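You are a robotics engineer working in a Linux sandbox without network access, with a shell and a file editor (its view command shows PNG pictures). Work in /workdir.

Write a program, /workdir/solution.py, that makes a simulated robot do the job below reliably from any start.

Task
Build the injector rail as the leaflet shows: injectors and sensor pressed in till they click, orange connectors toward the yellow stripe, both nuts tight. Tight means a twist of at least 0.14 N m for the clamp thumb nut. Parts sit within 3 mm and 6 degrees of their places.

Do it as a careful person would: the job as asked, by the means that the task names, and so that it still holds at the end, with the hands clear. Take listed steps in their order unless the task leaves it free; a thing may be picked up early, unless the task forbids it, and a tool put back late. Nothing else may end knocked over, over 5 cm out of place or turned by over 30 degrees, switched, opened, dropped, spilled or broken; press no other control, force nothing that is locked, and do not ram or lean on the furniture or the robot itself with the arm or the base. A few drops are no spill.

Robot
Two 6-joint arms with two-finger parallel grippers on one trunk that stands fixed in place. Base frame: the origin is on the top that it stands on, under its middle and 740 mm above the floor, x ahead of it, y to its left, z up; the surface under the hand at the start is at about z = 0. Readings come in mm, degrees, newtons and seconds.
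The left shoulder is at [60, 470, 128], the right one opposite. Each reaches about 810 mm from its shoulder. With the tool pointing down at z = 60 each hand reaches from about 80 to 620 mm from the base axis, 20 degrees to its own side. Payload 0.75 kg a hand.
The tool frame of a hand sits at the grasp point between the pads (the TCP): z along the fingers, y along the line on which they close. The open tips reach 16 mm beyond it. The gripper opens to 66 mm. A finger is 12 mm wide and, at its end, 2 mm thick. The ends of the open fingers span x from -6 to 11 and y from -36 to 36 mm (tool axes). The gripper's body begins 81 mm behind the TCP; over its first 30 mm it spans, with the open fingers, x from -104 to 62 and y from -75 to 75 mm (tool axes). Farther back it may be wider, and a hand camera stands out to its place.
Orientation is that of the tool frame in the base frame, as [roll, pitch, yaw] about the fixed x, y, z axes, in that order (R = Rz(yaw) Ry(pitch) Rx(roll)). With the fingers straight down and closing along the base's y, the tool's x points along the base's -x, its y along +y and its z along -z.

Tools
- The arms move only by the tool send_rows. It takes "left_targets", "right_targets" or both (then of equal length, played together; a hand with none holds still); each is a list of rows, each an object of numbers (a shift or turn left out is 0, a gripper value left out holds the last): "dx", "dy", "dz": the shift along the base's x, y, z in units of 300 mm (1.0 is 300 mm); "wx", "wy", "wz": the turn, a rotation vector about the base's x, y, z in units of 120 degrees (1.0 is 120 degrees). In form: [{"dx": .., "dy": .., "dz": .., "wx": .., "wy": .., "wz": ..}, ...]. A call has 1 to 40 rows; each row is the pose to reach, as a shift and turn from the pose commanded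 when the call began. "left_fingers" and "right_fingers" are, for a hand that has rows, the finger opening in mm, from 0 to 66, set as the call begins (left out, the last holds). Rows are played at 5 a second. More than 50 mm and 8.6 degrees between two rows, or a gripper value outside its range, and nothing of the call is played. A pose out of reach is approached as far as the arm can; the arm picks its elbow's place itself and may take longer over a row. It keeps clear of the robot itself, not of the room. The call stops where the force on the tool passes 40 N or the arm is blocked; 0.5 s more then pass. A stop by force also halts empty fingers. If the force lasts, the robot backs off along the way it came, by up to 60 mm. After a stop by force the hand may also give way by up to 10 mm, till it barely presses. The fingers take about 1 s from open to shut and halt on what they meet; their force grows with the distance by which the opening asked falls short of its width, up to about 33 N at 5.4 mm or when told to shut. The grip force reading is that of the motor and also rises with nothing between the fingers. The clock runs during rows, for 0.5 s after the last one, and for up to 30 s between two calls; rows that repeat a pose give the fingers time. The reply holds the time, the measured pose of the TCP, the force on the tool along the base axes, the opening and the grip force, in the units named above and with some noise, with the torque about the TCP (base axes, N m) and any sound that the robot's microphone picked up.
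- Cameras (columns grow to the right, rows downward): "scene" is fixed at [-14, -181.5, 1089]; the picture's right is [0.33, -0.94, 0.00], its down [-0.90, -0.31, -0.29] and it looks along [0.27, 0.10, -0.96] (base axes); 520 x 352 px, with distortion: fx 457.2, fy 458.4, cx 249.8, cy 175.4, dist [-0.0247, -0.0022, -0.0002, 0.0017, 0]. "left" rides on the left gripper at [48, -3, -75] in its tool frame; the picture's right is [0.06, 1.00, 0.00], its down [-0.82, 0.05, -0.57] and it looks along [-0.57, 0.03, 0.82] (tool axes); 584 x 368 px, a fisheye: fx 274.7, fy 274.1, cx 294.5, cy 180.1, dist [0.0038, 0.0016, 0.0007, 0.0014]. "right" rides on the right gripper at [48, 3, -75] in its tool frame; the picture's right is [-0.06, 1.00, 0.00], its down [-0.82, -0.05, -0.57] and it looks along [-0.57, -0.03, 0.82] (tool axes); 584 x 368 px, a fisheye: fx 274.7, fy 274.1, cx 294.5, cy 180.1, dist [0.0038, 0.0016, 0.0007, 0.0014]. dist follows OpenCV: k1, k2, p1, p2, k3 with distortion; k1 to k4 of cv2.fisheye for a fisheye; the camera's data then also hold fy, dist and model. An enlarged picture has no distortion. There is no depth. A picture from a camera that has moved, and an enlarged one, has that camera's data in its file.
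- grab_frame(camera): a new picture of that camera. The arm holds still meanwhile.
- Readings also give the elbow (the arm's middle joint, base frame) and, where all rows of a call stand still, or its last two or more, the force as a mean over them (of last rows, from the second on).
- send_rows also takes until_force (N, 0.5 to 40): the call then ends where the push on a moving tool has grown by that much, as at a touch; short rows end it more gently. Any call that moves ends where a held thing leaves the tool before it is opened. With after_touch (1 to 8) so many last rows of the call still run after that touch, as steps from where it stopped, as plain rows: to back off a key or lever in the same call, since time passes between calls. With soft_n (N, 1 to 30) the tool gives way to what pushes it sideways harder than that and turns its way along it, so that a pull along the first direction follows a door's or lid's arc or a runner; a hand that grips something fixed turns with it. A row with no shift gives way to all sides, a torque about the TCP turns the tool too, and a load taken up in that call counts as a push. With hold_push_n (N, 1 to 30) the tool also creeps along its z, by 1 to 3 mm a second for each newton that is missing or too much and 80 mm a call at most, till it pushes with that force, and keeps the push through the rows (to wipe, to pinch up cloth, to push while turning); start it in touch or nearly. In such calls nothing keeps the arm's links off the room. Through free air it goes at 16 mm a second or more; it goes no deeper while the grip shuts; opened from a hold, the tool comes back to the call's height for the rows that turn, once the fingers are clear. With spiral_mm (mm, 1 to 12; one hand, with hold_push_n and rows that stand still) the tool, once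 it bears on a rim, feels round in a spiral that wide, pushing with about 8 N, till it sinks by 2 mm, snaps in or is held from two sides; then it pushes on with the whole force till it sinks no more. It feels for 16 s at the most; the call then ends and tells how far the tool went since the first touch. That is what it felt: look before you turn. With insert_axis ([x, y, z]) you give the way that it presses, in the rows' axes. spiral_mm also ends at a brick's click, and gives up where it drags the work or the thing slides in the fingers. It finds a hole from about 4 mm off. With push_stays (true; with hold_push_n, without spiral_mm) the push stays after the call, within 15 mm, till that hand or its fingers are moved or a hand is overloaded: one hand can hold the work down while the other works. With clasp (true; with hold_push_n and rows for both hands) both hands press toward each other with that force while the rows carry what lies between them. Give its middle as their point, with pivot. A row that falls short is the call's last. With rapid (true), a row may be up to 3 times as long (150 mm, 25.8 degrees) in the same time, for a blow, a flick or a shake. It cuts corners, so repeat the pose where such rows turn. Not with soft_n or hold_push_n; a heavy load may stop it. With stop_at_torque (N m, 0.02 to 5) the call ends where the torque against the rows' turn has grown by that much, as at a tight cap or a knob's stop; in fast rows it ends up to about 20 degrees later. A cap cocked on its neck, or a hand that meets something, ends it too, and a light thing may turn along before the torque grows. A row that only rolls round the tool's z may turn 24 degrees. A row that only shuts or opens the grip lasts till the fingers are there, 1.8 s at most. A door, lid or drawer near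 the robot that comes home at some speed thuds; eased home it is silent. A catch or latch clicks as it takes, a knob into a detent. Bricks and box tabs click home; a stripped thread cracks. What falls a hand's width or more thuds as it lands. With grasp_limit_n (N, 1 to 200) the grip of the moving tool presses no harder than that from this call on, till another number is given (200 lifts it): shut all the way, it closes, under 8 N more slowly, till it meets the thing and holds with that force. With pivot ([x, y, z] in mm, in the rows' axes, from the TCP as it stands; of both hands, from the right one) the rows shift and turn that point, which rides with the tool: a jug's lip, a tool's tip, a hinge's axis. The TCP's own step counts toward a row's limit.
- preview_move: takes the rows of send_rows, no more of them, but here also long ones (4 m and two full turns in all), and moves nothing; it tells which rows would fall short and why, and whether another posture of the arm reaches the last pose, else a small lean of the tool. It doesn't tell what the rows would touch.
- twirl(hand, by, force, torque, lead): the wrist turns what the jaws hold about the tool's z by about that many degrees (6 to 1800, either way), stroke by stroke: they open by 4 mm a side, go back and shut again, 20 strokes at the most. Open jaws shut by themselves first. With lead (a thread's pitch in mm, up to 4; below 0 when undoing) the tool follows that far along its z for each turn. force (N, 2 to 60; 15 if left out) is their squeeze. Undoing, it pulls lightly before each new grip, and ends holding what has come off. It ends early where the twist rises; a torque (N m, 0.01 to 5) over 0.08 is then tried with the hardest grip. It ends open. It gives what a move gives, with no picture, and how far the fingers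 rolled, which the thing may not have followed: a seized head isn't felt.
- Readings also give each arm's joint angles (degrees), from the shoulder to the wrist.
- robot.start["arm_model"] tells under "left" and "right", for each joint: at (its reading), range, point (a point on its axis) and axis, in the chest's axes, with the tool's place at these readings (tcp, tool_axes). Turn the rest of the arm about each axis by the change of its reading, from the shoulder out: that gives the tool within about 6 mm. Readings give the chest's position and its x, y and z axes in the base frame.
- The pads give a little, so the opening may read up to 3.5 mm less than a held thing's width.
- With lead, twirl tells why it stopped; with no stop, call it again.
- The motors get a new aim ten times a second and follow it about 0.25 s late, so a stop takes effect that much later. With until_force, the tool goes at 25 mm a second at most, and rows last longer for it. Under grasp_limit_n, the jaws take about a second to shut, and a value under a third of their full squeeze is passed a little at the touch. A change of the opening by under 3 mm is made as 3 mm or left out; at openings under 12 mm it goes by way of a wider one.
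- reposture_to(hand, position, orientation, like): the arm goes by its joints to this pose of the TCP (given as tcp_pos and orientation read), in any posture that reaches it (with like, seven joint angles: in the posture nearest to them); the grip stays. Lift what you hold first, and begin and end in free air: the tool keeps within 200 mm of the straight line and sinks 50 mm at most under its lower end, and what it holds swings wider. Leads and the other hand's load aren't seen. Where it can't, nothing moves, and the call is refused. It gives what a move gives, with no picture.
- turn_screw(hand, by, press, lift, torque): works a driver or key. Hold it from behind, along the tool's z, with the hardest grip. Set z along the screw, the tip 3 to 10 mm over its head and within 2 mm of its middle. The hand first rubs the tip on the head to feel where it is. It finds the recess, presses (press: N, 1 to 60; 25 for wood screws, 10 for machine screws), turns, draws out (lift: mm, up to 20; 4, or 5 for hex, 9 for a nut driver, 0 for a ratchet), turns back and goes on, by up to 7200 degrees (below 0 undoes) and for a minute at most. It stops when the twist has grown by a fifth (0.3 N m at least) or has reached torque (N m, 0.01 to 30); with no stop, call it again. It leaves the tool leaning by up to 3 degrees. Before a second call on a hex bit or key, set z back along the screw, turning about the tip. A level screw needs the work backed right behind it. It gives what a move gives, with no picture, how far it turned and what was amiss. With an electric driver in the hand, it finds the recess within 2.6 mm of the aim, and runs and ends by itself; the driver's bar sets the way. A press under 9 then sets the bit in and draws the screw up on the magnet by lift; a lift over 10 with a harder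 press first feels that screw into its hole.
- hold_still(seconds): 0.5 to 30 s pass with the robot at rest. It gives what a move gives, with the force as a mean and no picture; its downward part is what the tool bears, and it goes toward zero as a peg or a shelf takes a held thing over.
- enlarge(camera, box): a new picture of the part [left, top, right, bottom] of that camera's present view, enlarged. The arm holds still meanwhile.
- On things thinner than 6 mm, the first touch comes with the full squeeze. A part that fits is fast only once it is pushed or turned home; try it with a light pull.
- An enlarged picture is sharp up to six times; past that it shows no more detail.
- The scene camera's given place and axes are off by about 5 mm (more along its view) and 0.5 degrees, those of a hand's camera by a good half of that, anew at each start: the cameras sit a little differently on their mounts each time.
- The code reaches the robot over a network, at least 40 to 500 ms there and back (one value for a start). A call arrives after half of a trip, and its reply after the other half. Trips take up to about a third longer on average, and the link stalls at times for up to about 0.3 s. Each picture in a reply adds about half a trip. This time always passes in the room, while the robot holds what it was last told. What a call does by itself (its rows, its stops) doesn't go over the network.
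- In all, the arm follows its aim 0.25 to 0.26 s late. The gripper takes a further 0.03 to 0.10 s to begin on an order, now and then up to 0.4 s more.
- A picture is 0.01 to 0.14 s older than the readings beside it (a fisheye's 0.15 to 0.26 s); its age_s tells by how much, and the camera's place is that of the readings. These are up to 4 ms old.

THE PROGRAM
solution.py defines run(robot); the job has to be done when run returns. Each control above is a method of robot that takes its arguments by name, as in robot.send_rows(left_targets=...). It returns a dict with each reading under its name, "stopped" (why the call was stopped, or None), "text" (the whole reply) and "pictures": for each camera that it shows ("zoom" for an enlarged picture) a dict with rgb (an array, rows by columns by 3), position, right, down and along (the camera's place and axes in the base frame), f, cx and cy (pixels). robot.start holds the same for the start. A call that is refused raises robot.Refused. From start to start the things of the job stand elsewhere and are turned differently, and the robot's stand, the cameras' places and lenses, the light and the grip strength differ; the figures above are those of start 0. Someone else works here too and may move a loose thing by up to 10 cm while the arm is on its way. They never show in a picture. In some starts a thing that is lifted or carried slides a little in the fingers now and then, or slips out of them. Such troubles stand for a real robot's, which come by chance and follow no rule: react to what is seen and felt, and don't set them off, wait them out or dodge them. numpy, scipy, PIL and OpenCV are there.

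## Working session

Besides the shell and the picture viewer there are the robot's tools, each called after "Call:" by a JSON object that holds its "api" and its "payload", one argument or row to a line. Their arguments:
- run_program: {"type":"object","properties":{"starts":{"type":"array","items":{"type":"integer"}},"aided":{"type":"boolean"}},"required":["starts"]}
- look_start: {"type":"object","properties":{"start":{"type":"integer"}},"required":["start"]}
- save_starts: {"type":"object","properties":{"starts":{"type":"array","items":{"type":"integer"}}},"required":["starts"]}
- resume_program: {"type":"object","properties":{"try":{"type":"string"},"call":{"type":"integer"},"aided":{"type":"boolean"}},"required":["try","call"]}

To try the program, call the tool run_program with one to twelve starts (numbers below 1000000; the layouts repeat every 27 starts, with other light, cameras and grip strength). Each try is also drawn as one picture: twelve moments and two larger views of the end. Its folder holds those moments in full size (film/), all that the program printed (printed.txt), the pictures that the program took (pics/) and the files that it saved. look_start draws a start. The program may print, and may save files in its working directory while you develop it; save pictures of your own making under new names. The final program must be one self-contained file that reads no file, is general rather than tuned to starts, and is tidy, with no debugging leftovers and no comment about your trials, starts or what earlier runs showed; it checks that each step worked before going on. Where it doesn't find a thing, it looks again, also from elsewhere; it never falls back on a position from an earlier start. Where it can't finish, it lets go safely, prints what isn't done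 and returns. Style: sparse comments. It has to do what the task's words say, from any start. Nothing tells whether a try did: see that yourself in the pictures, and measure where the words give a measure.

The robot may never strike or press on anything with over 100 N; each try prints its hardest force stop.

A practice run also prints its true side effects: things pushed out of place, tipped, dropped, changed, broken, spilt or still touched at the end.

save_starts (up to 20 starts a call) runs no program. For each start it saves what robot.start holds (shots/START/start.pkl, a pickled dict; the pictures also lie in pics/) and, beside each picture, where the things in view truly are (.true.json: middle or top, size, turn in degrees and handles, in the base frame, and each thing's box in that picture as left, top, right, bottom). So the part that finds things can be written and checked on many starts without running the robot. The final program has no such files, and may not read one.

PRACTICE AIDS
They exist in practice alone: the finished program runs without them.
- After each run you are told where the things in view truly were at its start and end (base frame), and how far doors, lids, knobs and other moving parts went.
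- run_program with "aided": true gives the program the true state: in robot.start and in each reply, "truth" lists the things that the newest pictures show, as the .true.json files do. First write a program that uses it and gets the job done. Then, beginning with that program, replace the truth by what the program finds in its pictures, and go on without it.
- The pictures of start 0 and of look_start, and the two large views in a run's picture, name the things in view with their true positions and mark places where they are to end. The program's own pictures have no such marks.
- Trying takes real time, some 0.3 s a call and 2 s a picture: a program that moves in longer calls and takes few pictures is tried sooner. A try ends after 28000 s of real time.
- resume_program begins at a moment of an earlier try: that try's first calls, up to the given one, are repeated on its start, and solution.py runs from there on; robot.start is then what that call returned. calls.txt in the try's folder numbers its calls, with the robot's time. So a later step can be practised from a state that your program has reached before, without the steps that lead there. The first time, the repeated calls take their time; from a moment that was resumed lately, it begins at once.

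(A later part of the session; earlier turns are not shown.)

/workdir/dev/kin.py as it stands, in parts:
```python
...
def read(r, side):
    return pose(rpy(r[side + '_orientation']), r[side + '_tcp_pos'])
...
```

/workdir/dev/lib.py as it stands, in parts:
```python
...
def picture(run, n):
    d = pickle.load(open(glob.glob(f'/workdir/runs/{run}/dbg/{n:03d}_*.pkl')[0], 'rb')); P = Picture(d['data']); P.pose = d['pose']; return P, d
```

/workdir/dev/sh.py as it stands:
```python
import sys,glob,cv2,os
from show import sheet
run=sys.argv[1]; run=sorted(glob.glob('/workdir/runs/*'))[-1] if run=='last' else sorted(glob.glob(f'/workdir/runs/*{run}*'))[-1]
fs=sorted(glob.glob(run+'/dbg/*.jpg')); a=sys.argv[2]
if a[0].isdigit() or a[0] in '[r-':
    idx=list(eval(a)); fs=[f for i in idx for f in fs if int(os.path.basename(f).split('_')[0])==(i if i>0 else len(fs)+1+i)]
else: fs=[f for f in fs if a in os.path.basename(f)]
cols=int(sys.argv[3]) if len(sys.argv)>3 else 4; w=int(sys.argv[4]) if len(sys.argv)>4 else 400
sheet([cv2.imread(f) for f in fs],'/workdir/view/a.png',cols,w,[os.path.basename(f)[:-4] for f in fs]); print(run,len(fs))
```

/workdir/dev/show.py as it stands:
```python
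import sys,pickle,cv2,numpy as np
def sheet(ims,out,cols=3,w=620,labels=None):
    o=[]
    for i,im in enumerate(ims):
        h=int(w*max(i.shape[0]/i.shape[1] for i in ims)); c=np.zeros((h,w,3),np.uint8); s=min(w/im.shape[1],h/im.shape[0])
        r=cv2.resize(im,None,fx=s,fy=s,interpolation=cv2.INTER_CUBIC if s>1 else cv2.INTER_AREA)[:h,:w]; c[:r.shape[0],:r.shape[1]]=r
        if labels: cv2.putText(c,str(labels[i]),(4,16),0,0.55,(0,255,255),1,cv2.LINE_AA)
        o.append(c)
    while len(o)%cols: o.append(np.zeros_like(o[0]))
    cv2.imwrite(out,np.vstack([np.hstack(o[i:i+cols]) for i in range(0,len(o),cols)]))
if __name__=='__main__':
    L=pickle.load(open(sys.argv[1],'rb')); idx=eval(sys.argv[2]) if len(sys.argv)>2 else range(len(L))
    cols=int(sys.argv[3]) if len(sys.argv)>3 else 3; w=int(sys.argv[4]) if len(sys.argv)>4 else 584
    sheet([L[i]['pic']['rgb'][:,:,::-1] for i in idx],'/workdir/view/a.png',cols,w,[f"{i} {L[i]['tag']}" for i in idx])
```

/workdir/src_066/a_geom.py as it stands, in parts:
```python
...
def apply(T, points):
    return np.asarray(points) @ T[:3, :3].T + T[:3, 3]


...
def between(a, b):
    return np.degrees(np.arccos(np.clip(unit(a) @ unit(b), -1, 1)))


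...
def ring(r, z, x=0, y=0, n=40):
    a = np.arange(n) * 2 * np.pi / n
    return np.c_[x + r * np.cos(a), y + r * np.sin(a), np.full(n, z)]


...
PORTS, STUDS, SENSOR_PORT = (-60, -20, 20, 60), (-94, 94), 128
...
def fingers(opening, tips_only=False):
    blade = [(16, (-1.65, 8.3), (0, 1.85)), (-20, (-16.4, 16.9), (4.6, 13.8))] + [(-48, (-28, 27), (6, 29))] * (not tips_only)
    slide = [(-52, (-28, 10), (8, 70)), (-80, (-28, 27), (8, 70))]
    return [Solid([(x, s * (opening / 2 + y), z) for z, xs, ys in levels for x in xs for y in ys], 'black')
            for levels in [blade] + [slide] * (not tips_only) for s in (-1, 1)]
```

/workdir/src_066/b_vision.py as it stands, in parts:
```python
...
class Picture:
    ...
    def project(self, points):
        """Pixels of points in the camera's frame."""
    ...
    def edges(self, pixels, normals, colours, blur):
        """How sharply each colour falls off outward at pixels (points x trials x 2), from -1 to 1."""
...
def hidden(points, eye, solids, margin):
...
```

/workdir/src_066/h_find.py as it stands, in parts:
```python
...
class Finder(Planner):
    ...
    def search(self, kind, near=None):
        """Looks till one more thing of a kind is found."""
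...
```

```bash
cd /workdir; sed -n 72,200p runs/066_start42/out.txt | grep -v "touch\|lower" | cut -c1-200
```

```text
plan seal direct left 1.7 [197.88  44.93   5.5 ] [-71.72  26.46  93.6    1.5   62.81 144.47] [ 0.  0. -1.] -> [281.03  32.21  33.9 ] [ -62.47   31.41   77.95    1.5    73.5  -144.54] [ 0.  0. -1.]
  #47 seal 1.00 151 [-2.21 -7.59 -0.2   0.04 -0.08 -0.  ] green 1.0 lit green 1.0
  LEVEL left seal 0.1769778461939957 seen -0.2 [195.67  37.35   5.31]
  #48 seal 1.00 184 [ 0.16 -0.3  -0.11 -0.02 -0.04 -0.  ] green 1.0 lit green 1.0
  t163 at [ 0.07  0.52  0.41  0.09  0.21 -0.05] F [-0.7  2.2 -2.2] open 28.9 0.0 
  t165 gripped [ 0.38  0.02  0.64 -0.05  0.18 -0.14] F [-0.1  0.6 -0.9] open 13.9 4.4 
     firm 0.77 slid 0.96 [ 0.32  0.31 -0.   -0.   -3.18 -0.01]
  #49 hold 0.96 137 [ 0.06 -0.44  0.    1.96  2.5   0.02] green 1.0 lit green 1.0
  #50 rail 0.72 138 [ 0.31 -0.15  0.25  0.   -0.04  0.25] yellow 0.9 red 1.0 lit 0.2
     firm 0.88 slid 0.94 [-0.73  0.18  0.87  0.01  3.56 -0.  ]
  #51 hold 0.88 138 [-0.12  0.04 -0.19  0.   -0.    0.  ] green 0.9 lit green 0.8
  #52 rail 0.72 145 [-0.16 -0.37  0.49 -0.02 -0.06  0.19] yellow 0.9 red 0.9 lit 0.2
  t185 align [-0.64  0.38  8.8   0.38  0.66 -0.37] F [ 2.  -2.5 -1. ] open 13.9 4.2 
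  #53 rail 0.74 137 [ 0.03 -0.12  0.29 -0.01 -0.08  0.08] yellow 1.0 red 0.9 lit 0.2
  t194 align [-0.52 -0.02 -0.54 -0.21  0.83 -0.12] F [ 2.  -2.6  0.3] open 13.9 4.1 
  t200 down [-0.55 -2.11 -3.59 -0.31  1.   -0.21] F [-3.8  6.9  3.2] open 13.9 4.1 
  #54 rail 0.70 189 [ 0.1  -0.45  0.45 -0.02 -0.13  0.06] yellow 1.0 red 0.9 lit 0.2
  #55 set seal 1.00 200 [ 0.02 -6.11  1.07 31.59  2.38  2.56] green 1.0 lit green 1.0
SEAL [ 4.4   0.    1.04 -3.13 31.53  2.49] ([280.0, 30.0, 37.0], -1.0, 31)
  #56 rail 0.90 298 [ 0.34 -3.79  0.16  0.04 -0.05  0.1 ] yellow 1.0 red 0.9 lit 0.8
  t226 patted [ 1.06  0.02  3.29  0.06 -0.24  0.09] F [-0.2 -1.4  2.8] open 12.9 0.1 
  #57 rail 0.94 386 [ 0.14 -1.46  0.17 -0.01 -0.07 -0.  ] yellow 1.0 red 1.0 lit 0.8
  #58 set seal 1.00 210 [-0.16 -0.53  1.55 30.95  2.62 -3.55] green 1.0 lit green 1.0
SEAL [-0.63 -0.2   2.12 -3.36 30.87 -3.6 ] ([280.0, 30.0, 37.0], -1.0, 31)
TROUBLE Trouble('the seal does not sit in its port')
  #59 whole rail 0.95 301 [-1.11  3.78 -1.27  0.91  0.33 -0.2 ] yellow 1.0 red 1.0 lit 0.8
===== seal 4
plan seal direct left 2.6 [407.89 314.33   5.5 ] [-23.39  16.37 110.24   1.45  56.28 -77.04] [ 0.  0. -1.] -> [280.62  -9.29  33.91] [ -64.61   39.     64.42    1.43   79.48 -154.22] [ 0.  0. -1.]
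  #60 seal 1.00 151 [-0.87 -0.62  0.56 -0.06  0.04  0.  ] green 1.0 lit green 1.0
  LEVEL left seal 0.8997559410138223 seen 0.6 [407.02 313.71   6.06]
  #61 seal 0.97 185 [-0.18 -0.57  0.15  0.09 -0.   -0.  ] green 1.0 lit green 0.9
  t264 at [-0.3   0.16 -0.69 -0.03  0.11  0.  ] F [-0.4 -0.7 -0.8] open 28.9 0.1 
  t267 gripped [ 0.11  0.26 -0.27 -0.09  0.03  0.  ] F [ 0.  -0.3 -1. ] open 13.9 2.9 
     firm 0.85 slid 0.95 [ 0.67  0.14 -1.37 -0.   -2.57 -0.01]
  #62 hold 0.95 144 [-0.52 -0.44  1.37  2.02 -1.59  0.  ] green 1.0 lit green 0.9
  #63 rail 0.73 151 [ 0.81 -0.04  0.02 -0.   -0.08  0.15] yellow 1.0 red 0.9 lit 0.1
     firm 0.97 slid 1.00 [-0.49  0.11  0.69  0.02  2.86 -0.02]
  #64 hold 0.97 141 [-0.08  0.14 -0.23 -0.   -0.    0.01] green 1.0 lit green 0.9
  #65 rail 0.75 170 [-0.05  0.64  0.23  0.02 -0.11  0.1 ] yellow 1.0 red 0.9 lit 0.4
  t276 align [ 0.25  0.2  12.74  0.14  0.16 -0.03] F [-4.3  6.5 -2.2] open 13.9 2.3 
  #66 rail 0.70 167 [-0.05  0.24  0.23  0.02 -0.16  0.06] yellow 1.0 red 0.9 lit 0.3
  t281 align [ 0.35 -0.18  0.33 -0.23  0.31 -0.01] F [ 0.8 -0.7 -1.4] open 13.9 3.3 
  t286 down [ 0.8  -0.68 -1.92 -0.37  0.24  0.  ] F [-3.4  5.5  4.6] open 13.9 2.5 
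  #67 rail 0.74 224 [ 0.09 -1.82  0.13  0.03 -0.05  0.03] yellow 1.0 red 0.9 lit 0.3
  #68 set seal 1.00 179 [ -1.14  -3.36   1.81  55.58  -5.06 -10.18] green 1.0 lit green 1.0
SEAL [  1.4   -0.94   1.75   3.75  55.68 -10.23] ([280.0, -10.0, 37.0], 52.0, 55)
TROUBLE Trouble('the seal does not sit in its port')
  #69 whole rail 0.95 301 [ 0.45  1.99 -1.09  1.03  0.03 -0.22] yellow 1.0 red 1.0 lit 0.8
===== seal 4
plan seal direct left 4.8 [ 94.64 208.58   5.5 ] [-90.66   2.44 131.82  14.34  55.61  49.28] [ 0.18  0.1  -0.98] -> [280.74 -47.98  33.91] [-67.81  37.64  67.73   5.38  66.12 160.03] [ 0.13 -0.16 -0.9
  #70 seal 1.00 151 [ 0.52 -1.58 -0.06  0.06 -0.16 -0.  ] green 1.0 lit green 1.0
  LEVEL left seal 0.2765988442948668 seen -0.1 [ 95.17 207.01   5.44]
  #71 seal 1.00 182 [ 0.01 -0.1   0.05  0.08 -0.14  0.  ] green 1.0 lit green 1.0
  t334 at [ 0.11 -0.27 -0.6  -0.    0.09  0.08] F [ 0.3  0.2 -1.1] open 28.9 0.1 
  t336 gripped [-0.11 -0.46 -0.39 -0.09  0.05  0.05] F [ 0.5  2.1 -1.8] open 14.2 3.5 
     firm 0.62 slid 0.72 [-0.    0.2   0.22 -0.01 -2.89 -0.  ]
  #72 hold 0.72 154 [ 0.14 -0.15 -0.22 -1.44  2.51 -0.01] green 0.9 lit green 0.5
  #73 rail 0.69 157 [ 0.08  0.04 -0.29  0.04  0.    0.12] yellow 0.9 red 0.9 lit 0.2
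     firm 0.80 slid 0.99 [-1.02  0.18  1.17 -0.    2.79 -0.01]
  #74 hold 0.99 140 [-0.57  0.42 -1.4  -2.18 -1.74  0.01] green 1.0 lit green 1.0
  #75 rail 0.72 133 [-0.32 -0.17 -0.41  0.02 -0.05  0.05] yellow 0.9 red 1.0 lit 0.1
  t346 align [-1.01  0.86  9.43 -1.94 -1.57 -0.17] F [ 0.3 -1.8 -1.1] open 14.2 3.9 
  #76 rail 0.49 131 [-0.34  0.36 -1.02  0.08  0.07 -0.14] yellow 0.9 red 0.5 lit 0.1
  #77 rail 0.49 132 [-0.27  0.39 -0.85  0.07  0.04 -0.12] yellow 0.9 red 0.5 lit 0.1
  t355 align [-0.2   0.14  0.19 -0.19  0.27 -0.27] F [ 0.2 -0.3 -1.2] open 14.2 3.6 
  t360 down [ 0.07 -0.3  -1.8  -0.22  0.26 -0.25] F [-2.2  6.7  4.2] open 14.2 3.7 
  #78 rail 0.65 191 [-0.78 -0.71 -1.74  0.17  0.19 -0.15] yellow 0.9 red 0.9 lit 0.1
  #79 set seal 1.00 219 [ 0.31 -6.54  3.58 45.43  0.09 -4.69] green 1.0 lit green 1.0
SEAL [ 4.64  0.44  3.77 -1.33 45.42 -4.57] ([280.0, -50.0, 37.0], 66.0, 45)
TROUBLE Trouble('the seal does not sit in its port')
  #80 whole rail 0.94 301 [-0.61 -1.38 -1.2   0.8   0.12  0.03] yellow 1.0 red 1.0 lit 0.8
===== seal 4
plan seal direct right 7.3 [281.82  31.22  37.03] [ 62.53  32.74  79.87  11.99  52.27 141.86] [-0.02  0.33 -0.95] -> [278.86 -89.37  33.91] [ 63.43  30.02  82.2   -6.9   78.75 147.28] [ 0.02 -0.21 -0.
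  #81 rail 0.70 352 [ 1.16 -3.03 -0.2   0.15 -0.09 -0.16] yellow 0.8 red 0.9 lit 0.3
  #82 set seal 0.99 203 [ 0.23 -3.51 -0.49  1.52  1.28 -0.  ] green 1.0 lit green 1.0
  replan [ 0.89 -6.12 -0.81  1.6   1.12 -0.14]
plan seal relay right 5.7 [280.23 -54.03  38.68] [ 57.82  19.3  102.43  16.05  41.46 -42.13] [ 0.01  0.37 -0.93] -> [120.   0.   0.] [ 74.6   24.51 102.93  28.41  40.89 108.99] [-0.23  0.34 -0.91]
  #83 rail 0.95 362 [-2.08 -0.23  0.91  0.05 -0.12 -0.1 ] yellow 1.0 red 1.0 lit 0.8
  #84 set seal 1.00 175 [-0.81  4.66 -2.25  0.66 -0.33  0.  ] green 1.0 lit green 1.0
  replan [-1.85  3.62 -1.56  0.71 -0.4  -0.2 ]
plan seal relay left 0.0 [384.66  85.15   5.51] [-49.59  36.41  76.44   1.42  70.09 148.91] [-0.  0. -1.] -> [120.   0.   0.] [-82.44  31.92  84.52   1.42  66.5   56.32] [ 0.  0. -1.]
  #85 seal 1.00 149 [-2.61 -6.32  0.21  0.04 -0.14  0.  ] green 1.0 lit green 1.0
  LEVEL left seal 0.3652598241855074 seen 0.2 [382.05  78.84   5.73]
  #86 seal 1.00 185 [ 0.38 -0.32 -0.03 -0.03  0.01 -0.  ] green 1.0 lit green 1.0
  t438 at [-0.59  0.17 -0.2  -0.42  0.04 -0.01] F [ 2.6 -4.8  0.1] open 29.2 0.1 
  t440 gripped [-0.21  0.16  0.3  -0.4  -0.17 -0.01] F [-1.2  1.7 -0.6] open 15.0 3.0 
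     firm 0.84 slid 0.93 [-0.48  0.3  -0.05  0.01 -3.07  0.  ]
  #87 hold 0.93 151 [-0.55 -0.11  0.04  1.09  2.87 -0.01] green 1.0 lit green 0.9
  STOP stopped in row 2 (left hand): the held thing left the tool; the commanded pose is now the measured one [-0.7  2.5 -0.2] [-0.22, -0.03, -0.05]
TROUBLE Stopped('the left arm was stopped: stopped in row 2 (left hand): the held thing left the tool; the commanded pose is now the measured one')
  t476 laid [-1.02  0.53 -4.69  0.7  -0.01 -0.06] F [ 1.  -1.6 -0.7] open 14.8 2.1 
  #88 whole rail 0.93 301 [ 0.85  0.44 -1.64  0.87  0.03  0.13] yellow 1.0 red 1.0 lit 0.8
  #89 set seal 0.72 56 [  0.63  -1.42   1.72  18.84 -11.45  -0.02] green 0.8 lit green 0.7
ADOPTED seal -60
===== seal 4
  #90 rail 0.88 406 [ 0.07 -2.76  0.42  0.06 -0.17  0.17] yellow 1.0 red 0.9 lit 0.7
  #91 set seal 1.00 208 [ 0.07 -0.8   1.67 31.12  2.03  2.65] green 1.0 lit green 1.0
SEAL [-0.39 -0.05  2.19 -2.79 31.08  2.53] ([280.0, 30.0, 37.0], -1.0, 31)
TROUBLE Trouble('cannot reach over the seal')
  #92 whole rail 0.94 300 [-0.71  1.8  -1.67  0.92  0.17 -0.16] yellow 1.0 red 1.0 lit 0.8
===== seal 4
plan seal relay left 7.8 [282.13  30.37  37.1 ] [-63.93  38.4   66.44   3.95  84.87  18.68] [-0.01  0.12 -0.99] -> [120.   0.   0.] [-78.21  48.43  57.02  -7.68  99.76 156.65] [-0.23  0.34 -0.91]
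  #93 rail 0.90 321 [ 0.41 -2.21  0.36  0.03 -0.14  0.07] yellow 1.0 red 1.0 lit 0.7
  #94 set seal 1.00 208 [ 0.12  0.15 -0.13  0.36  0.18 -0.  ] green 1.0 lit green 1.0
  #95 rail 0.91 335 [-0.2  -0.4   0.82  0.03 -0.16  0.03] yellow 1.0 red 1.0 lit 0.7
```

```bash
cd /workdir/dev; python3 sh.py 066_start42 "[50,53,54,56,63,66,73,77,78]" 3 480
```

```text
/workdir/runs/066_start42 9
```

View /workdir/view/a.png

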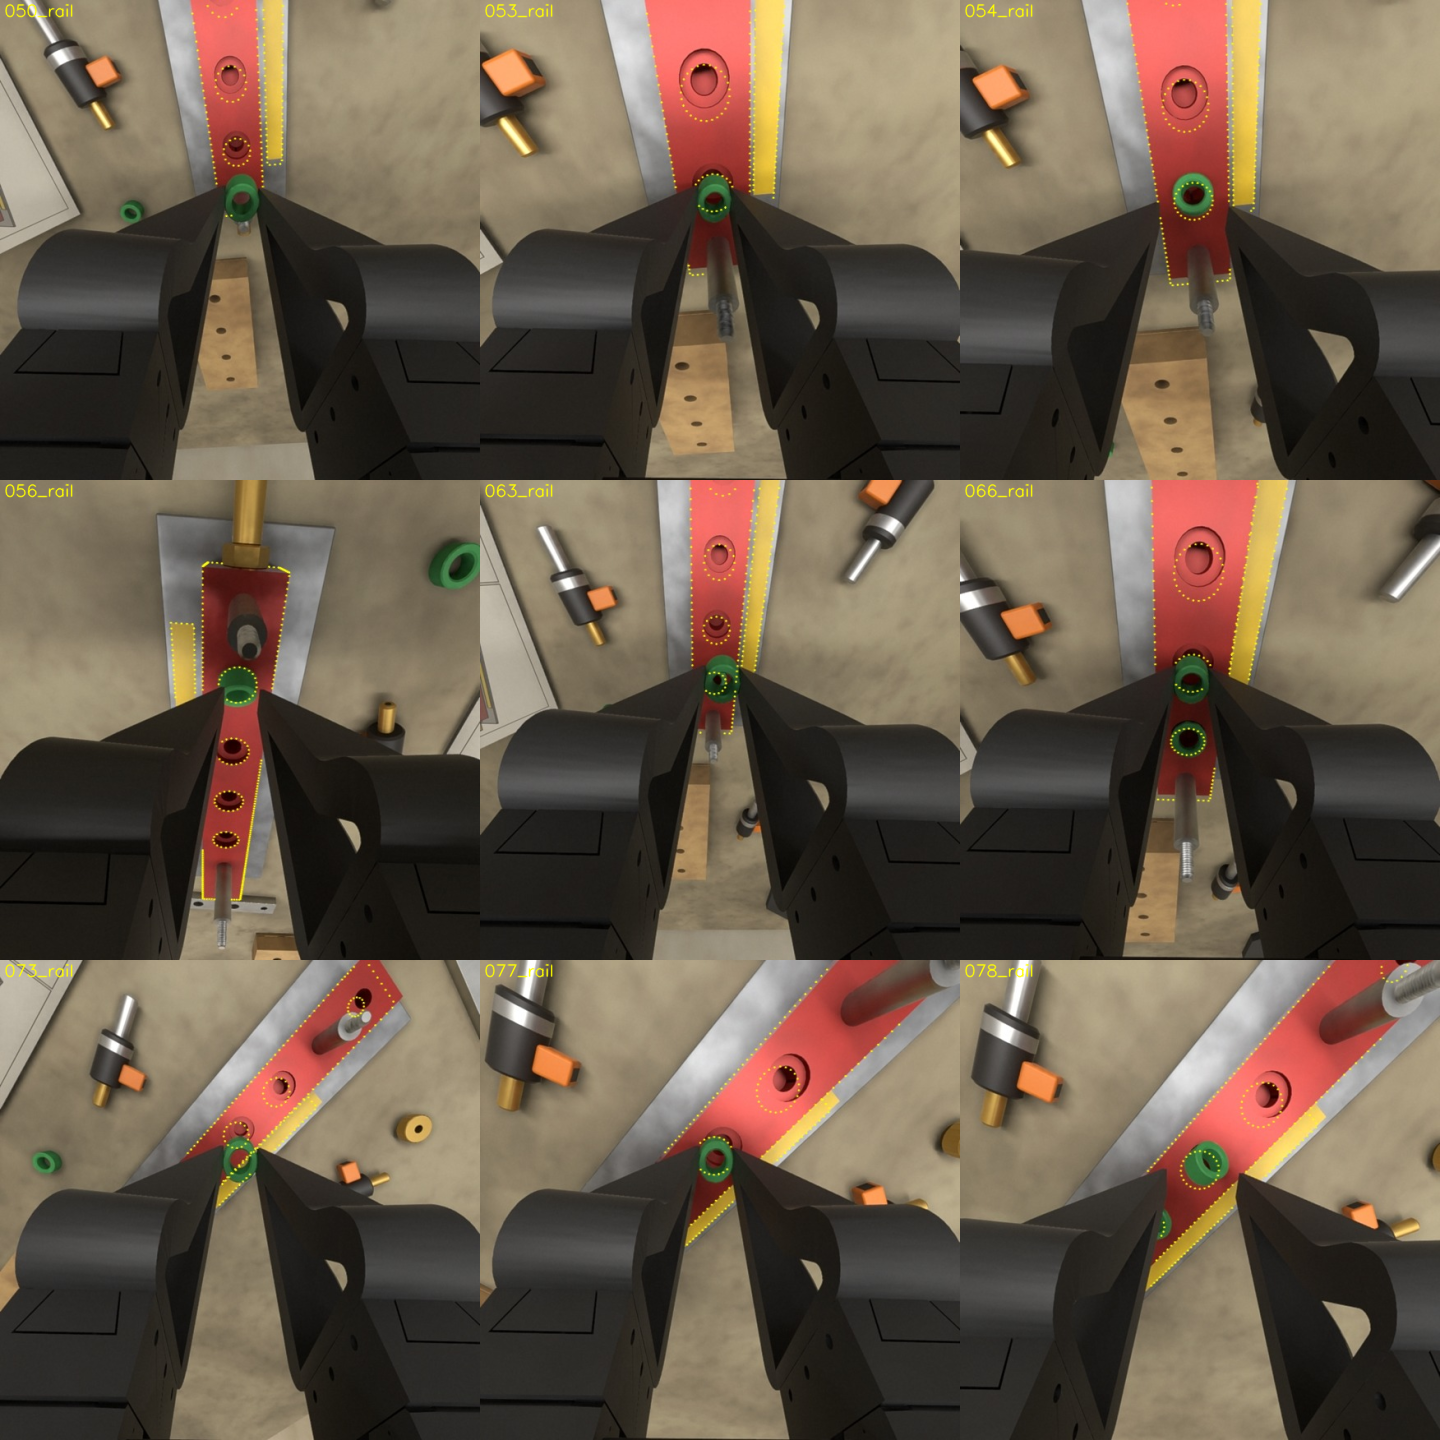

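```bash
cd /workdir/dev; sed -n 1,24p ../runs/066_start42/out.txt | cut -c1-200; cat > t38.py <<'EOF'
from lib import *
import re
acc={}
n=0
for run in sorted(glob.glob('/workdir/runs/066_*')):
    name=os.path.basename(run); step=''
    for l in open(run+'/out.txt'):
        if l.startswith('====='): step=l[6:].strip()
        m=re.match(r'\s+#(\d+) rail (\S+) .* lit (\S+)',l)
        if m and step=='seal 4' and float(m[3])>=.7:
            P,d=picture(name,int(m[1])); T=d['items'][0]; E=inv(P.pose)@T; eye=inv(E)[:3,3]
            for x in PORTS:
                if between(eye-(x,0,30),Z)>35 or norm(eye-(x,0,30))>200: continue
                pts=ring(5,29.5,x)
                c=apply(E,pts); u=P.project(c)
                if (u<5).any() or (u>np.array(P.rgb.shape[1::-1])-5).any(): continue
                S=d['screens'][0]
                if hidden(apply(inv(S)@T,pts),apply(inv(S)@T,eye),fingers(14),1).any(): continue
                u0=P.project(apply(E,ring(8,34,x))).astype(int)
                if (P.rgb[u0[:,1].clip(0,P.rgb.shape[0]-1),u0[:,0].clip(0,P.rgb.shape[1]-1),1].astype(int)>P.rgb[u0[:,1].clip(0,P.rgb.shape[0]-1),u0[:,0].clip(0,P.rgb.shape[1]-1),0]).any(): continue
                n+=1
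                for z in np.arange(26,33.1,.5):
                    for r in np.arange(4,6.3,.2):
                        u=P.project(apply(E,ring(r,z,x))); v=P.project(apply(E,ring(r-.05,z,x)))-u; v/=norm(v,axis=1)[:,None]
                        acc.setdefault((z,round(r,1)),[]).append(P.edges(u[:,None],v,np.array(['lit']*40),.8).mean())
print(n)
for z in np.arange(26,33.1,.5): print(z,' '.join('%.2f'%np.mean(acc[z,round(r,1)]) for r in np.arange(4,6.3,.2)))
EOF
python3 t38.py
```

```text
leaflet [('0.93', array([ 436.22, -121.96]), np.float64(-88.93472783861982)), ('0.50', array([ 63.96, 721.96]), np.float64(110.08565523094329))] 1
rail [('0.97', array([277.47, -32.34]), np.float64(-92.3574001341549))] 2
left fingers 0.683982683982684 [-2.76 -0.1  -4.41 -0.04 -0.07  0.09]
  #3 whole rail 0.92 325 [12.96 22.67 -5.12  3.28  0.12  3.05] yellow 1.0 red 1.0 lit 0.8
  #4 whole rail 0.97 354 [-0.08 -0.7   0.5   0.44  0.04 -0.11] yellow 1.0 red 1.0 lit 0.9
  #5 whole rail 0.92 68 [ 1.74 -0.07 -1.66 -0.94  0.62 -0.41] yellow 1.0 red 1.0 lit 0.8
  #6 whole rail 0.97 277 [ 0.73  0.23  0.59  0.06 -0.46  0.08] yellow 1.0 red 1.0 lit 0.9
  #7 whole rail 0.88 103 [ 0.09 -0.01 -0.23  0.34 -0.16 -0.15] yellow 1.0 red 1.0 lit 0.7
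  #8 whole rail 0.77 211 [ 0.72 -0.34  0.67  0.46 -0.38  0.  ] yellow 1.0 red 0.5 lit 0.9
[-0.65 -0.14 -0.03 -1.53 -2.83  1.11 -0.09  0.11  0.02 -2.7  -0.44 -4.57 -0.13  0.    0.11] [280.63 -36.18  -0.   -91.19]
right fingers 0.5336322869955157 [ 1.35 -5.41  1.44  0.09  0.04 -0.07]
  #9 whole rail 0.94 329 [ -0.17   8.69 -11.51  -0.16  -0.12   1.14] yellow 1.0 red 1.0 lit 0.9
  #10 whole rail 0.99 365 [ 3.08  6.51 -0.06 -0.05  0.56 -0.22] yellow 1.0 red 1.0 lit 1.0
  #11 whole rail 0.94 252 [-5.17 -6.22 -0.14  0.78  0.31  0.23] yellow 1.0 red 1.0 lit 0.8
  #12 whole rail 0.71 179 [ 0.95 -1.61 -2.2   0.97 -0.63  0.48] yellow 1.0 red 0.5 lit 0.9
  #13 whole rail 0.89 201 [ 1.2  -3.2  -2.93  0.64  0.04 -0.17] yellow 1.0 red 0.9 lit 0.8
  #14 whole rail 0.98 265 [-0.26  0.67 -1.34  1.23  0.25 -0.4 ] yellow 1.0 red 1.0 lit 0.9
[-0.08 -1.33  1.24  0.31 -0.81  1.54  0.2  -2.43  2.93  0.77 -4.34 -0.35  0.53  0.23 -0.19] [280.12 -32.41  -0.12 -91.52]
  #16 square block 0.50 170 [ 1.64 -2.62 -0.01  0.01 -0.05  4.77] wood 0.5
     flat 0.61 propped 0.66 [ 0.   -0.91 -3.41 -0.11 -0.91  0.25]
  #17 bar 0.61 209 [ 0.88 -0.43  0.02 -0.    0.01  1.73] steel 0.5 lit 0.8
FOUND bar [ 232.   -234.14    4.03] [0. 0. 1.]
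     flat 0.88 propped 1.00 [ 0.42  1.   -2.67  2.29  0.55  0.27]
  #18 injector 1.00 83 [-0.57 -2.77  1.21  2.3   0.65  0.65] brass 1.0 black 1.0 orange 1.0
30
26.0 0.31 0.40 0.47 0.56 0.63 0.69 0.72 0.72 0.69 0.64 0.56 0.46
26.5 0.32 0.40 0.48 0.57 0.65 0.71 0.73 0.73 0.70 0.64 0.56 0.45
27.0 0.33 0.41 0.49 0.58 0.66 0.72 0.74 0.73 0.70 0.65 0.56 0.44
27.5 0.33 0.42 0.50 0.59 0.67 0.73 0.75 0.74 0.71 0.65 0.56 0.43
28.0 0.34 0.42 0.51 0.60 0.68 0.73 0.75 0.74 0.71 0.65 0.55 0.42
28.5 0.35 0.43 0.52 0.61 0.69 0.74 0.76 0.75 0.71 0.64 0.53 0.40
29.0 0.35 0.43 0.53 0.62 0.69 0.74 0.76 0.74 0.70 0.63 0.52 0.37
29.5 0.36 0.44 0.53 0.63 0.70 0.74 0.75 0.74 0.69 0.61 0.49 0.33
30.0 0.36 0.44 0.54 0.63 0.70 0.74 0.75 0.73 0.68 0.59 0.46 0.29
30.5 0.36 0.44 0.54 0.63 0.69 0.73 0.73 0.71 0.65 0.56 0.42 0.26
31.0 0.36 0.44 0.54 0.62 0.68 0.72 0.72 0.69 0.63 0.53 0.38 0.22
31.5 0.36 0.45 0.54 0.61 0.67 0.70 0.70 0.66 0.60 0.49 0.34 0.19
32.0 0.37 0.45 0.53 0.60 0.65 0.68 0.67 0.64 0.57 0.45 0.31 0.16
32.5 0.36 0.44 0.52 0.59 0.64 0.66 0.65 0.61 0.53 0.41 0.27 0.13
33.0 0.36 0.44 0.51 0.58 0.63 0.64 0.63 0.58 0.49 0.37 0.24 0.10
```

```bash
cd /workdir; sed -n 200,372p runs/066_start42/out.txt | grep -v "touch\|lower\|firm\| align\| hold " | cut -c1-190
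```

```text
  #95 rail 0.91 335 [-0.2  -0.4   0.82  0.03 -0.16  0.03] yellow 1.0 red 1.0 lit 0.7
  #96 set seal 0.99 207 [-0.21  0.1  -0.6   0.27 -0.14  0.  ] green 1.0 lit green 1.0
  t546 at [ 0.56 -0.11  0.52 -0.45  0.26 -0.02] F [ 0.1  0.7 -1.3] open 28.9 0.1 
  t549 gripped [ 0.37 -0.1   0.52 -0.46  0.36 -0.  ] F [ 2.5 -3.4  0.7] open 13.7 4.6 
  t569 laid [-0.29 -0.1  -5.59  0.39  0.2  -0.06] F [ 0.3 -2.3  0. ] open 13.7 4.4 
plan seal direct right 1.7 [120.    0.    5.5] [ 82.9   32.12  84.93  -0.18  63.67 156.27] [ 0.  0. -1.] -> [279.62 -92.31  33.9 ] [ 60.42  23.9   91.72  -0.18  65.1  -14.72] [ 0.  0. -1.]
  #98 seal 0.99 147 [ 1.91 -5.75 -0.76 -0.13  0.05  0.  ] green 1.0 lit green 1.0
  LEVEL right seal 4.76550564008291 seen -0.8 [121.91  -5.75   4.75]
     plain 0.39 tumbled 0.35 [-0.99 -0.12  0.  ]
     flat 0.39 propped 0.99 [ 0.43 -2.83 -7.02  1.92  0.08  0.  ]
  #99 seal 0.99 173 [-0.25  1.93 -1.76  1.93 -0.01 -0.  ] green 1.0 lit green 1.0
  t601 at [ 0.48  0.66  0.26  0.28  0.41 -0.02] F [-1.  -2.3 -1.7] open 28.9 0.0 
  t603 gripped [ 0.58  0.75  0.56  0.28  0.41 -0.02] F [-0.7 -1.7 -0.3] open 13.9 4.4 
  #101 rail 0.97 159 [ 0.17  0.74 -0.76  0.   -0.16 -0.11] yellow 1.0 red 1.0 lit 0.9
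  #103 rail 0.95 197 [ 0.3  -0.86 -1.28 -0.05 -0.22 -0.13] yellow 1.0 red 1.0 lit 0.8
  #104 rail 0.91 185 [-0.22 -0.7  -0.94 -0.06 -0.28 -0.07] yellow 1.0 red 1.0 lit 0.7
  #105 rail 0.91 192 [-0.27 -0.5  -0.87 -0.03 -0.25 -0.07] yellow 1.0 red 1.0 lit 0.7
  t640 down [-0.59 -0.24 -4.19 -0.45  0.79  0.08] F [-2.3 -3.5  3.2] open 13.8 3.9 
  #106 rail 0.87 259 [-0.12 -0.28 -1.13 -0.06 -0.24  0.01] yellow 1.0 red 1.0 lit 0.6
  #107 set seal 1.00 144 [-0.33  0.33 -1.28 -1.18  0.2   0.  ] green 1.0 lit green 1.0
SEAL [-0.24 -0.35 -1.24 -0.17 -1.19  0.01] ([280.0, -90.0, 35.0], 8.0, 0)
SAVED step01 645.1 cpu 53
  #108 whole rail 0.86 309 [ 2.63 -0.4  -1.94  0.97 -1.03  0.64] lit 1.0 lit green 0.7 red 0.9 green 0.1 yellow 1.0
===== seal 3
plan seal relay left 9.6 [284.61  24.3   36.55] [ -61.44   28.34   83.96   -1.84   63.96 -157.25] [ 0.01 -0.13 -0.99] -> [145.  50.   0.] [-61.04  18.18 120.7  -62.06  42.72 -67.99] [-0.37 -
  #109 rail 0.95 195 [-1.85 -0.97  0.22 -0.04 -0.1  -0.27] yellow 1.0 red 1.0 lit 0.8
  #110 set seal 0.27 195 [-0.28  2.21  0.13 10.33  1.78  0.  ] green 0.0 lit green 0.7
TROUBLE Missing('the seal is not where it was put')
  #111 whole rail 0.87 312 [-0.54  2.42 -1.29  0.5   0.01 -0.37] lit 1.0 lit green 0.6 red 1.0 green 0.3 yellow 1.0
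  #112 set seal 0.39 60 [ 0.27 -1.37  2.03 39.54 21.43  0.02] green 0.0 lit green 0.9
  #113 set seal 0.38 67 [ -0.18  -0.85   1.89  18.76 -11.52   0.01] green 0.5 lit green 0.2
  #114 set seal 0.49 73 [  0.65  -1.07   1.73  18.75 -11.57   0.02] green 0.5 lit green 0.5
===== seal 3
  #116 seal 0.98 56 [-0.03 -1.44  0.    0.01 -0.02  0.  ] green 1.0 lit green 0.9
FOUND seal [380.24  80.22   5.5 ] [-0. -0.  1.]
plan seal direct left 1.7 [380.24  80.22   5.5 ] [-49.84  37.11  74.57   1.46  71.32 -78.02] [ 0.  0. -1.] -> [282.31  28.77  33.9 ] [-63.11  32.9   75.2    1.43  74.9   60.19] [ 0.  0. -1.]
  #117 seal 1.00 151 [ 0.06 -0.58  0.3   0.02  0.09  0.  ] green 1.0 lit green 1.0
  LEVEL left seal -0.1791178071494457 seen 0.3 [380.29  79.63   5.81]
  #118 seal 0.99 185 [-0.17  0.44  0.35  0.1   0.02 -0.  ] green 1.0 lit green 1.0
  t712 at [-0.17 -0.83  0.48 -0.18  0.2  -0.07] F [ 2.3 -3.1 -0.2] open 28.6 0.1 
  t714 gripped [-0.45 -1.22  0.5  -0.36  0.32 -0.07] F [ 3.4 -2.8  0.2] open 13.5 3.8 
  #120 rail 0.99 111 [ 0.66 -1.51  0.26  0.   -0.06  0.14] yellow 1.0 red 1.0 lit 0.9
  #122 rail 0.93 131 [-0.08 -0.14 -0.58  0.04  0.02  0.11] yellow 1.0 red 1.0 lit 0.6
  #123 rail 0.96 137 [-0.42  0.15 -0.68  0.04  0.04  0.08] yellow 1.0 red 1.0 lit 0.8
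  #124 rail 1.00 136 [-0.29 -0.01 -0.39  0.06 -0.03  0.  ] yellow 1.0 red 1.0 lit 1.0
  t740 down [ 0.24  0.37 -3.55  0.36 -0.1   0.36] F [-1.2  3.1 -1.1] open 13.5 3.9 
  #125 rail 0.91 201 [ 0.12 -0.09 -0.12  0.03 -0.02  0.05] yellow 1.0 red 1.0 lit 0.6
  #126 set seal 1.00 138 [-0.17 -0.16 -1.08  0.48 -1.11 -0.  ] green 1.0 lit green 1.0
SEAL [ 0.12 -0.09 -1.04  1.1   0.51 -0.  ] ([280.0, 30.0, 35.0], 80.0, 0)
SAVED step02 745.2 cpu 60
  #127 whole rail 0.88 323 [-0.59  1.6  -0.6   0.49 -0.08 -0.18] lit 0.9 lit green 0.6 red 1.0 green 0.6 yellow 1.0
===== seal 2
plan seal relay left 2.7 [280.51 -12.25  36.66] [-66.61  46.75  50.74   5.14  91.11  31.98] [ 0.02  0.11 -0.99] -> [120.   0.   0.] [-66.3   53.07  58.6  -36.71 102.94 129.09] [-0.73  0.17 -
  #128 rail 0.80 390 [-0.02 -0.98 -0.05  0.04 -0.15  0.05] lit 0.8 lit green 0.4 red 1.0 green 0.4 yellow 1.0
  #129 set seal 0.55 196 [ 1.19 -0.28 -0.17 -1.77 11.41  0.03] green 0.5 lit green 0.7
  replan [ 0.87 -1.3  -0.22 -1.73 11.27  0.07]
plan seal relay left 4.7 [281.39 -13.55  36.43] [-65.7   44.76  54.25   3.06  87.24  24.95] [ 0.    0.06 -1.  ] -> [120.   0.   0.] [-66.56  53.85  57.04 -36.2  104.23 129.5 ] [-0.73  0.19 -
  #130 rail 0.80 378 [ 0.05 -0.54 -0.68  0.   -0.25 -0.02] lit 0.8 lit green 0.4 red 1.0 green 0.4 yellow 1.0
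  #131 set seal 0.51 201 [-0.07 -0.11  0.42 -0.97 -1.52  0.  ] green 0.5 lit green 0.6
  #132 rail 0.80 390 [-0.26 -0.37  0.29 -0.12 -0.17 -0.  ] lit 0.8 lit green 0.5 red 1.0 green 0.4 yellow 1.0
  #133 set seal 0.45 198 [-0.26  0.69 -0.3   2.6  -0.92  0.01] green 0.5 lit green 0.4
  t784 at [-0.25 -0.37  0.38 -0.19 -0.23  0.08] F [ 3.1 -5.8  0.5] open 29.5 0.1 
  t786 gripped [ 0.05 -0.17  0.36 -0.09 -0.33  0.06] F [ 2.5 -5.4 -0.1] open 14.8 1.6 
  t808 laid [ 0.03  1.42 -9.56  0.66  0.83 -0.83] F [-4.8  9.   0.8] open 14.8 1.4 
plan seal direct right 1.7 [120.    0.    5.5] [ 82.58  32.43  84.35  -0.19  63.87 110.97] [ 0.  0. -1.] -> [281.26 -12.12  33.9 ] [ 64.91  36.94  69.4   -0.19  74.32 -70.25] [ 0.  0. -1.]
  #135 seal 1.00 148 [ 3.62 -3.9  -0.81 -0.09 -0.04  0.  ] green 1.0 lit green 1.0
  LEVEL right seal 4.691957836950941 seen -0.8 [123.62  -3.9    4.69]
     plain 0.39 tumbled 0.32 [ 0.91 -0.42 -0.  ]
     flat 0.39 propped 1.00 [ 2.13 -1.7  -6.52  1.    0.71 -0.  ]
  #136 seal 1.00 174 [-1.26  1.   -1.84  1.06  0.67 -0.  ] green 1.0 lit green 1.0
  t847 at [ 0.   -0.22  0.42 -0.43 -0.37 -0.1 ] F [-1.4 -5.2 -1.7] open 28.9 0.0 
  t849 gripped [ 0.2   0.48  0.33 -0.29 -0.33 -0.1 ] F [ 0.3 -2.4 -0.7] open 13.9 4.1 
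  #138 rail 0.72 167 [-3.06 -1.67 -0.2   0.04 -0.1   0.04] lit 0.8 lit green 0.3 red 0.7 green 0.6 yellow 1.0
  #140 rail 0.70 182 [-1.18 -0.54 -0.55  0.09 -0.26  0.15] lit 0.4 lit green 0.2 red 1.0 green 0.6 yellow 1.0
  #141 rail 0.73 177 [-0.33 -0.63 -0.54  0.07 -0.24  0.03] lit 0.4 lit green 0.4 red 1.0 green 0.5 yellow 1.0
  t870 down [ 0.05 -0.02 -3.51 -0.1  -0.03 -0.1 ] F [-3.1 -6.1 -2.1] open 13.9 4.1 
  #142 rail 0.71 224 [-0.27 -0.7  -0.76  0.08 -0.27  0.03] lit 0.4 lit green 0.3 red 1.0 green 0.6 yellow 1.0
  #143 set seal 1.00 139 [ 0.11  0.27 -0.83 -0.4  -0.71 -0.  ] green 1.0 lit green 1.0
SEAL [-0.25  0.16 -0.81  0.72 -0.39  0.  ] ([280.0, -10.0, 35.0], 123.0, 0)
SAVED step03 874.9 cpu 70
  #144 whole rail 0.78 329 [ 4.2  -0.07 -2.6   0.82 -0.57  0.44] lit 1.0 lit green 0.6 red 0.7 green 0.6 yellow 1.0
===== seal 1
plan seal relay right 2.7 [281.85 -53.38  36.44] [ 62.85  30.83  80.43  -1.5   71.96 153.73] [-0.   -0.05 -1.  ] -> [ 270. -300.    0.] [   3.48    7.28  147.84   69.14   54.06 -149.39] [-0.
  #145 rail 0.77 309 [ 0.66 -3.57 -0.51  0.18 -0.15 -0.44] lit 0.5 lit green 0.5 red 1.0 green 0.6 yellow 1.0
  #146 set seal 0.84 206 [ 0.23 -1.53  0.04 -0.76  0.46  0.  ] green 1.0 lit green 0.6
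  #147 rail 0.78 322 [ 0.24 -1.46 -0.36  0.2  -0.1  -0.12] lit 0.6 lit green 0.6 red 1.0 green 0.6 yellow 1.0
  #148 set seal 0.78 210 [-0.02  0.3  -0.23 -0.49  0.18  0.  ] green 1.0 lit green 0.4
  BLOCKED [3.84 3.92 3.93 4.05 3.93] [1.6 3.6 6.1]
  t906 at [ 0.74  1.22  3.14  0.59 -0.11 -0.11] F [1.6 3.6 6.1] open 28.6 0.1 
  t908 gripped [-0.05  2.12  2.85  0.99 -0.12 -0.11] F [2.2 3.9 4.5] open 15.4 2.3 
TROUBLE Trouble('the seal is not in the fingers')
  #149 whole rail 0.89 322 [-1.76  4.1  -1.87  0.5  -0.02  0.14] lit 0.9 lit green 0.6 red 1.0 green 0.8 yellow 1.0
  #150 set seal 0.50 57 [-0.04  0.2   0.04 -0.02 -0.06 -0.  ] green 0.9 lit green 0.0
===== seal 1
     plain 0.45 tumbled 0.43 [-0.97  0.24  0.  ]
     flat 0.45 propped 0.57 [ 0.1  -0.25  0.42 -3.17 -0.81 -0.06]
     flat 0.57 propped 0.57 [0. 0. 0. 0. 0. 0.]
  #152 seal 0.57 81 [ 1.04 -0.11  0.46 -3.18 -0.82 -0.06] green 0.9 lit green 0.1
     plain 0.36 tumbled 0.52 [-0.98  0.22 -0.  ]
     flat 0.52 propped 0.75 [ 0.86 -0.06  0.63 -1.69 -7.57 -0.64]
  #154 seal 0.75 52 [   2.01   -1.2     4.19 -120.23   -9.18  100.21] green 0.8
FOUND seal [285.04 -51.07  43.54] [-0.96  0.23 -0.14]
plan seal relay left 1.6 [285.04 -51.07  43.54] [-81.8   36.95  82.7   59.32  58.78  77.37] [ 0.73 -0.17 -0.66] -> [120.   0.   0.] [-62.39  32.91  98.31 -56.7   65.34 120.72] [-0.65 -0.38 -
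     plain 0.18 tumbled 0.28 [ 0.84  0.55 -0.  ]
     flat 0.28 propped 0.37 [ 1.05 -0.2  -2.91 -1.53  2.34 -4.82]
  #155 seal 0.28 112 [  -6.25   -1.89   -0.56    9.66    1.77 -133.22] green 0.3
  GONE
     plain 0.39 tumbled 0.39 [-0.96 -0.28 -0.  ]
     flat 0.39 propped 0.47 [ 0.06  0.6   0.79 -3.53  3.08 -0.02]
     flat 0.39 propped 0.56 [ 0.17  0.64  2.02 13.88  1.57 -0.2 ]
  #157 seal 0.56 82 [ 0.93 -0.18  2.   13.89  1.56 -0.2 ] green 0.9 lit green 0.1
     plain 0.38 tumbled 0.58 [-0.98  0.21  0.  ]
     flat 0.58 propped 0.79 [  1.29  -0.33   2.22   0.34 -11.4   -2.  ]
  #159 seal 0.79 53 [  1.78  -1.37   5.8  -29.35 -96.68   3.53] green 0.8
FOUND seal [284.2  -52.27  45.13] [-0.95  0.25 -0.19]
plan seal relay left 1.8 [284.2  -52.27  45.13] [ -84.26   38.62   86.54   75.95   61.59 -116.74] [ 0.85 -0.22 -0.48] -> [120.   0.   0.] [-66.56  24.87 108.68 -56.15  46.39 -73.9 ] [-0.43 -
     flat 0.11 propped 0.22 [ 1.45  1.27 -2.09  0.98  2.84 -3.61]
  #160 seal 0.22 166 [-22.4    0.37  -2.5    4.38  13.36  -8.14] green 0.2 lit green 0.3
  GONE
     plain 0.35 tumbled 0.44 [-0.97  0.23 -0.  ]
     flat 0.44 propped 0.50 [-0.87  0.32  0.4  -1.31 -5.74  0.65]
     flat 0.44 propped 0.78 [  0.73  -0.35   3.14  -1.38 -20.15   1.29]
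  #162 seal 0.78 59 [  0.77  -1.55   6.63 111.42 -70.1  -86.86] green 0.8
FOUND seal [281.73 -52.73  46.05] [-0.92  0.2  -0.34]
plan seal relay left 4.2 [281.73 -52.73  46.05] [ -86.43   42.4    86.01   84.27   68.67 -125.17] [ 0.92 -0.2  -0.34] -> [120.   0.   0.] [-66.59  24.8  108.8  -56.27  46.21 -73.97] [-0.43 -
     flat 0.05 propped 0.19 [ 0.98 -1.55 -4.92 -0.07 -0.43 -3.78]
  #163 seal 0.19 191 [-31.12   2.58  -5.41   4.7   18.91  -2.71] green 0.2 lit green 0.2
  GONE
     plain 0.34 tumbled 0.42 [-0.97  0.25  0.  ]
     flat 0.42 propped 0.49 [  -0.09   -0.     -2.09  108.65    2.5  -109.55]
     flat 0.42 propped 0.66 [  0.62  -0.57   3.28  -1.54 -19.87   0.68]
```

```bash
cd /workdir; python3 - <<'EOF'
import glob,re,numpy as np
for r in sorted(glob.glob('runs/066_*')+glob.glob('runs/057_*')):
    s=open(r+'/out.txt').read()
    row=r[5:].ljust(12)
    for side in ('left','right'):
        m=re.search(side+r' fingers (\S+) \[(.*)\]\n(?:.*\n)*?\[(.*?)\] \[',s)
        e=np.array(m[2].split(),float)[:3]; f=np.array(m[3].split(),float)[9:12]
        lv=[(float(a)-float(b)) for a,b in re.findall(r'LEVEL %s \w+ (-?[\d.]+) seen (\S+)'%side,s)]
        row+=' | %.2f %s %s lv %s'%(float(m[1]),' '.join('%5.1f'%v for v in e),' '.join('%5.1f'%v for v in f),('%5.1f±%.1f (%2d)'%(np.median(lv),np.std(lv),len(lv))) if lv else ' '*14)
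    print(row)
EOF
cd dev; python3 sh.py 066_start42 "[146,148,150,152,154,155,160,163,99]" 3 400
```

```text
057_start12  | 0.76   1.2  -0.2   1.5   1.1  -0.3   1.3 lv  -0.5±2.5 ( 7) | 0.80  -3.9  -1.1   4.4  -3.9  -1.1   4.4 lv   0.7±0.5 ( 9)
057_start14  | 0.60  -0.2  -1.0  -2.1  -0.2  -0.9  -2.0 lv   1.5±0.7 ( 6) | 0.73   0.8  -1.2   0.6   1.0  -1.5   0.7 lv   0.5±0.7 ( 9)
057_start16  | 0.72   0.8   0.0  -0.1   0.8  -0.4  -0.1 lv   1.3±0.6 ( 9) | 0.80  -2.1   1.3   3.2  -2.2   1.2   3.1 lv   0.2±0.5 ( 7)
057_start18  | 0.68   0.9  -2.4  -6.7   0.6  -2.5  -7.0 lv   1.4±0.9 ( 7) | 0.75  -3.4  -0.7   1.1  -3.4  -1.0   1.0 lv   0.9±0.5 ( 8)
057_start21  | 0.72   0.3  -1.3  -1.7   0.2  -1.3  -1.8 lv   1.1±0.8 (13) | 0.79   0.8  -0.9   6.7   0.6  -0.7   6.7 lv   0.7±0.2 ( 4)
057_start23  | 0.78  -0.1   0.7   3.5  -0.0   0.7   3.6 lv  -0.6±1.2 ( 4) | 0.79   0.4  -2.7   3.9   0.4  -2.8   3.8 lv               
057_start25  | 0.55  -0.4   2.2   4.1  -0.1   2.4   5.2 lv  -0.9±1.0 ( 7) | 0.73   2.9   0.3  -0.7   3.1   0.5  -0.6 lv   0.7±0.6 (11)
057_start26  | 0.77  -0.1  -2.6   1.7  -0.3  -2.9   1.8 lv   1.8±1.6 ( 8) | 0.79  -1.9  -3.2   4.2  -1.8  -3.0   4.2 lv   4.8±9.1 (24)
057_start4   | 0.73  -1.4  -2.1  -6.3  -0.9  -2.7  -6.1 lv   0.4±1.0 (11) | 0.74   0.5   1.3   0.7   0.5   1.1   0.7 lv   0.5±0.1 ( 4)
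057_start5   | 0.79   1.3  -0.0   1.1   1.0   0.1   1.2 lv   1.2±0.7 ( 7) | 0.74  -1.3  -0.8   0.0  -1.3  -1.0  -0.0 lv   1.2±0.8 ( 8)
057_start6   | 0.74   2.5  -1.3  -1.4   2.5  -1.3  -1.4 lv                | 0.75  -0.8  -1.9  -0.1  -0.9  -2.0  -0.1 lv   0.6±0.9 ( 4)
057_start7   | 0.73   1.3  -0.4  -0.9   1.3  -0.2  -0.8 lv   0.1±1.0 ( 8) | 0.80  -1.1  -0.7   6.5  -0.8  -1.1   6.6 lv   0.7±0.1 ( 3)
066_start27  | 0.65   1.3   0.2   1.2   1.7   0.1   1.4 lv  -0.1±0.6 ( 3) | 0.74  -0.8  -2.0   0.7  -0.9  -2.3   0.6 lv   0.6±0.5 (10)
066_start28  | 0.78  -1.5  -0.5   0.9  -1.4  -0.5   0.9 lv   0.8±0.5 (10) | 0.71  -1.1   0.2  -2.3  -1.5  -0.0  -2.3 lv   1.2±1.0 ( 9)
066_start29  | 0.76  -0.3  -0.7   2.1  -0.6  -0.6   2.1 lv   1.0±0.6 ( 3) | 0.75   2.0  -3.3  -0.4   2.2  -3.2  -0.5 lv   0.7±0.4 (12)
066_start30  | 0.74   2.4   1.7   0.1   2.4   1.6  -0.1 lv   0.4±0.5 ( 9) | 0.76  -0.2  -1.6   2.5  -0.2  -1.9   2.5 lv   0.7±0.6 ( 5)
066_start33  | 0.76  -0.1   1.7  -1.2  -0.1   1.7  -1.2 lv   1.5±0.4 ( 3) | 0.76  -0.3   1.7  -1.3  -0.6   1.6  -1.3 lv   0.3±0.8 (10)
066_start35  | 0.79   0.1  -3.9   2.4   0.2  -4.3   2.5 lv   1.4±1.3 (11) | 0.71   1.4  -1.8  -1.4   1.4  -1.9  -1.3 lv   1.5±2.0 ( 5)
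066_start37  | 0.72   1.5   0.6   1.6   1.2   0.1   1.6 lv   1.2±0.5 ( 3) | 0.54  -0.5   0.3   8.8  -0.3  -0.2   9.7 lv   0.1±0.9 (12)
066_start40  | 0.70  -0.3   1.8   5.2  -0.5   1.8   5.2 lv   1.3±0.6 ( 7) | 0.75   0.1  -0.1  -1.1   0.2  -0.2  -1.2 lv   1.0±0.8 (12)
066_start42  | 0.68  -2.8  -0.1  -4.4  -2.7  -0.4  -4.6 lv   0.3±0.3 ( 5) | 0.53   1.4  -5.4   1.4   0.8  -4.3  -0.3 lv   5.5±0.0 ( 2)
066_start50  | 0.76   0.5   1.2  -1.1   0.2   1.2  -1.1 lv   0.4±1.5 (10) | 0.77   1.3  -2.8   4.4   1.6  -2.6   4.3 lv   0.5±0.5 ( 4)
066_start51  | 0.68   2.9  -1.7  -2.2   2.6  -2.1  -2.3 lv   0.9±0.3 ( 8) | 0.73   1.1  -1.2  -0.9   1.0  -1.2  -0.9 lv   0.5±0.6 ( 7)
066_start53  | 0.72  -0.6   3.9   3.7  -0.7   3.8   3.8 lv   0.8±0.7 ( 6) | 0.74  -0.3  -0.8   0.2  -0.4  -0.5   0.2 lv   0.0±2.2 ( 9)
/workdir/runs/066_start42 9
```

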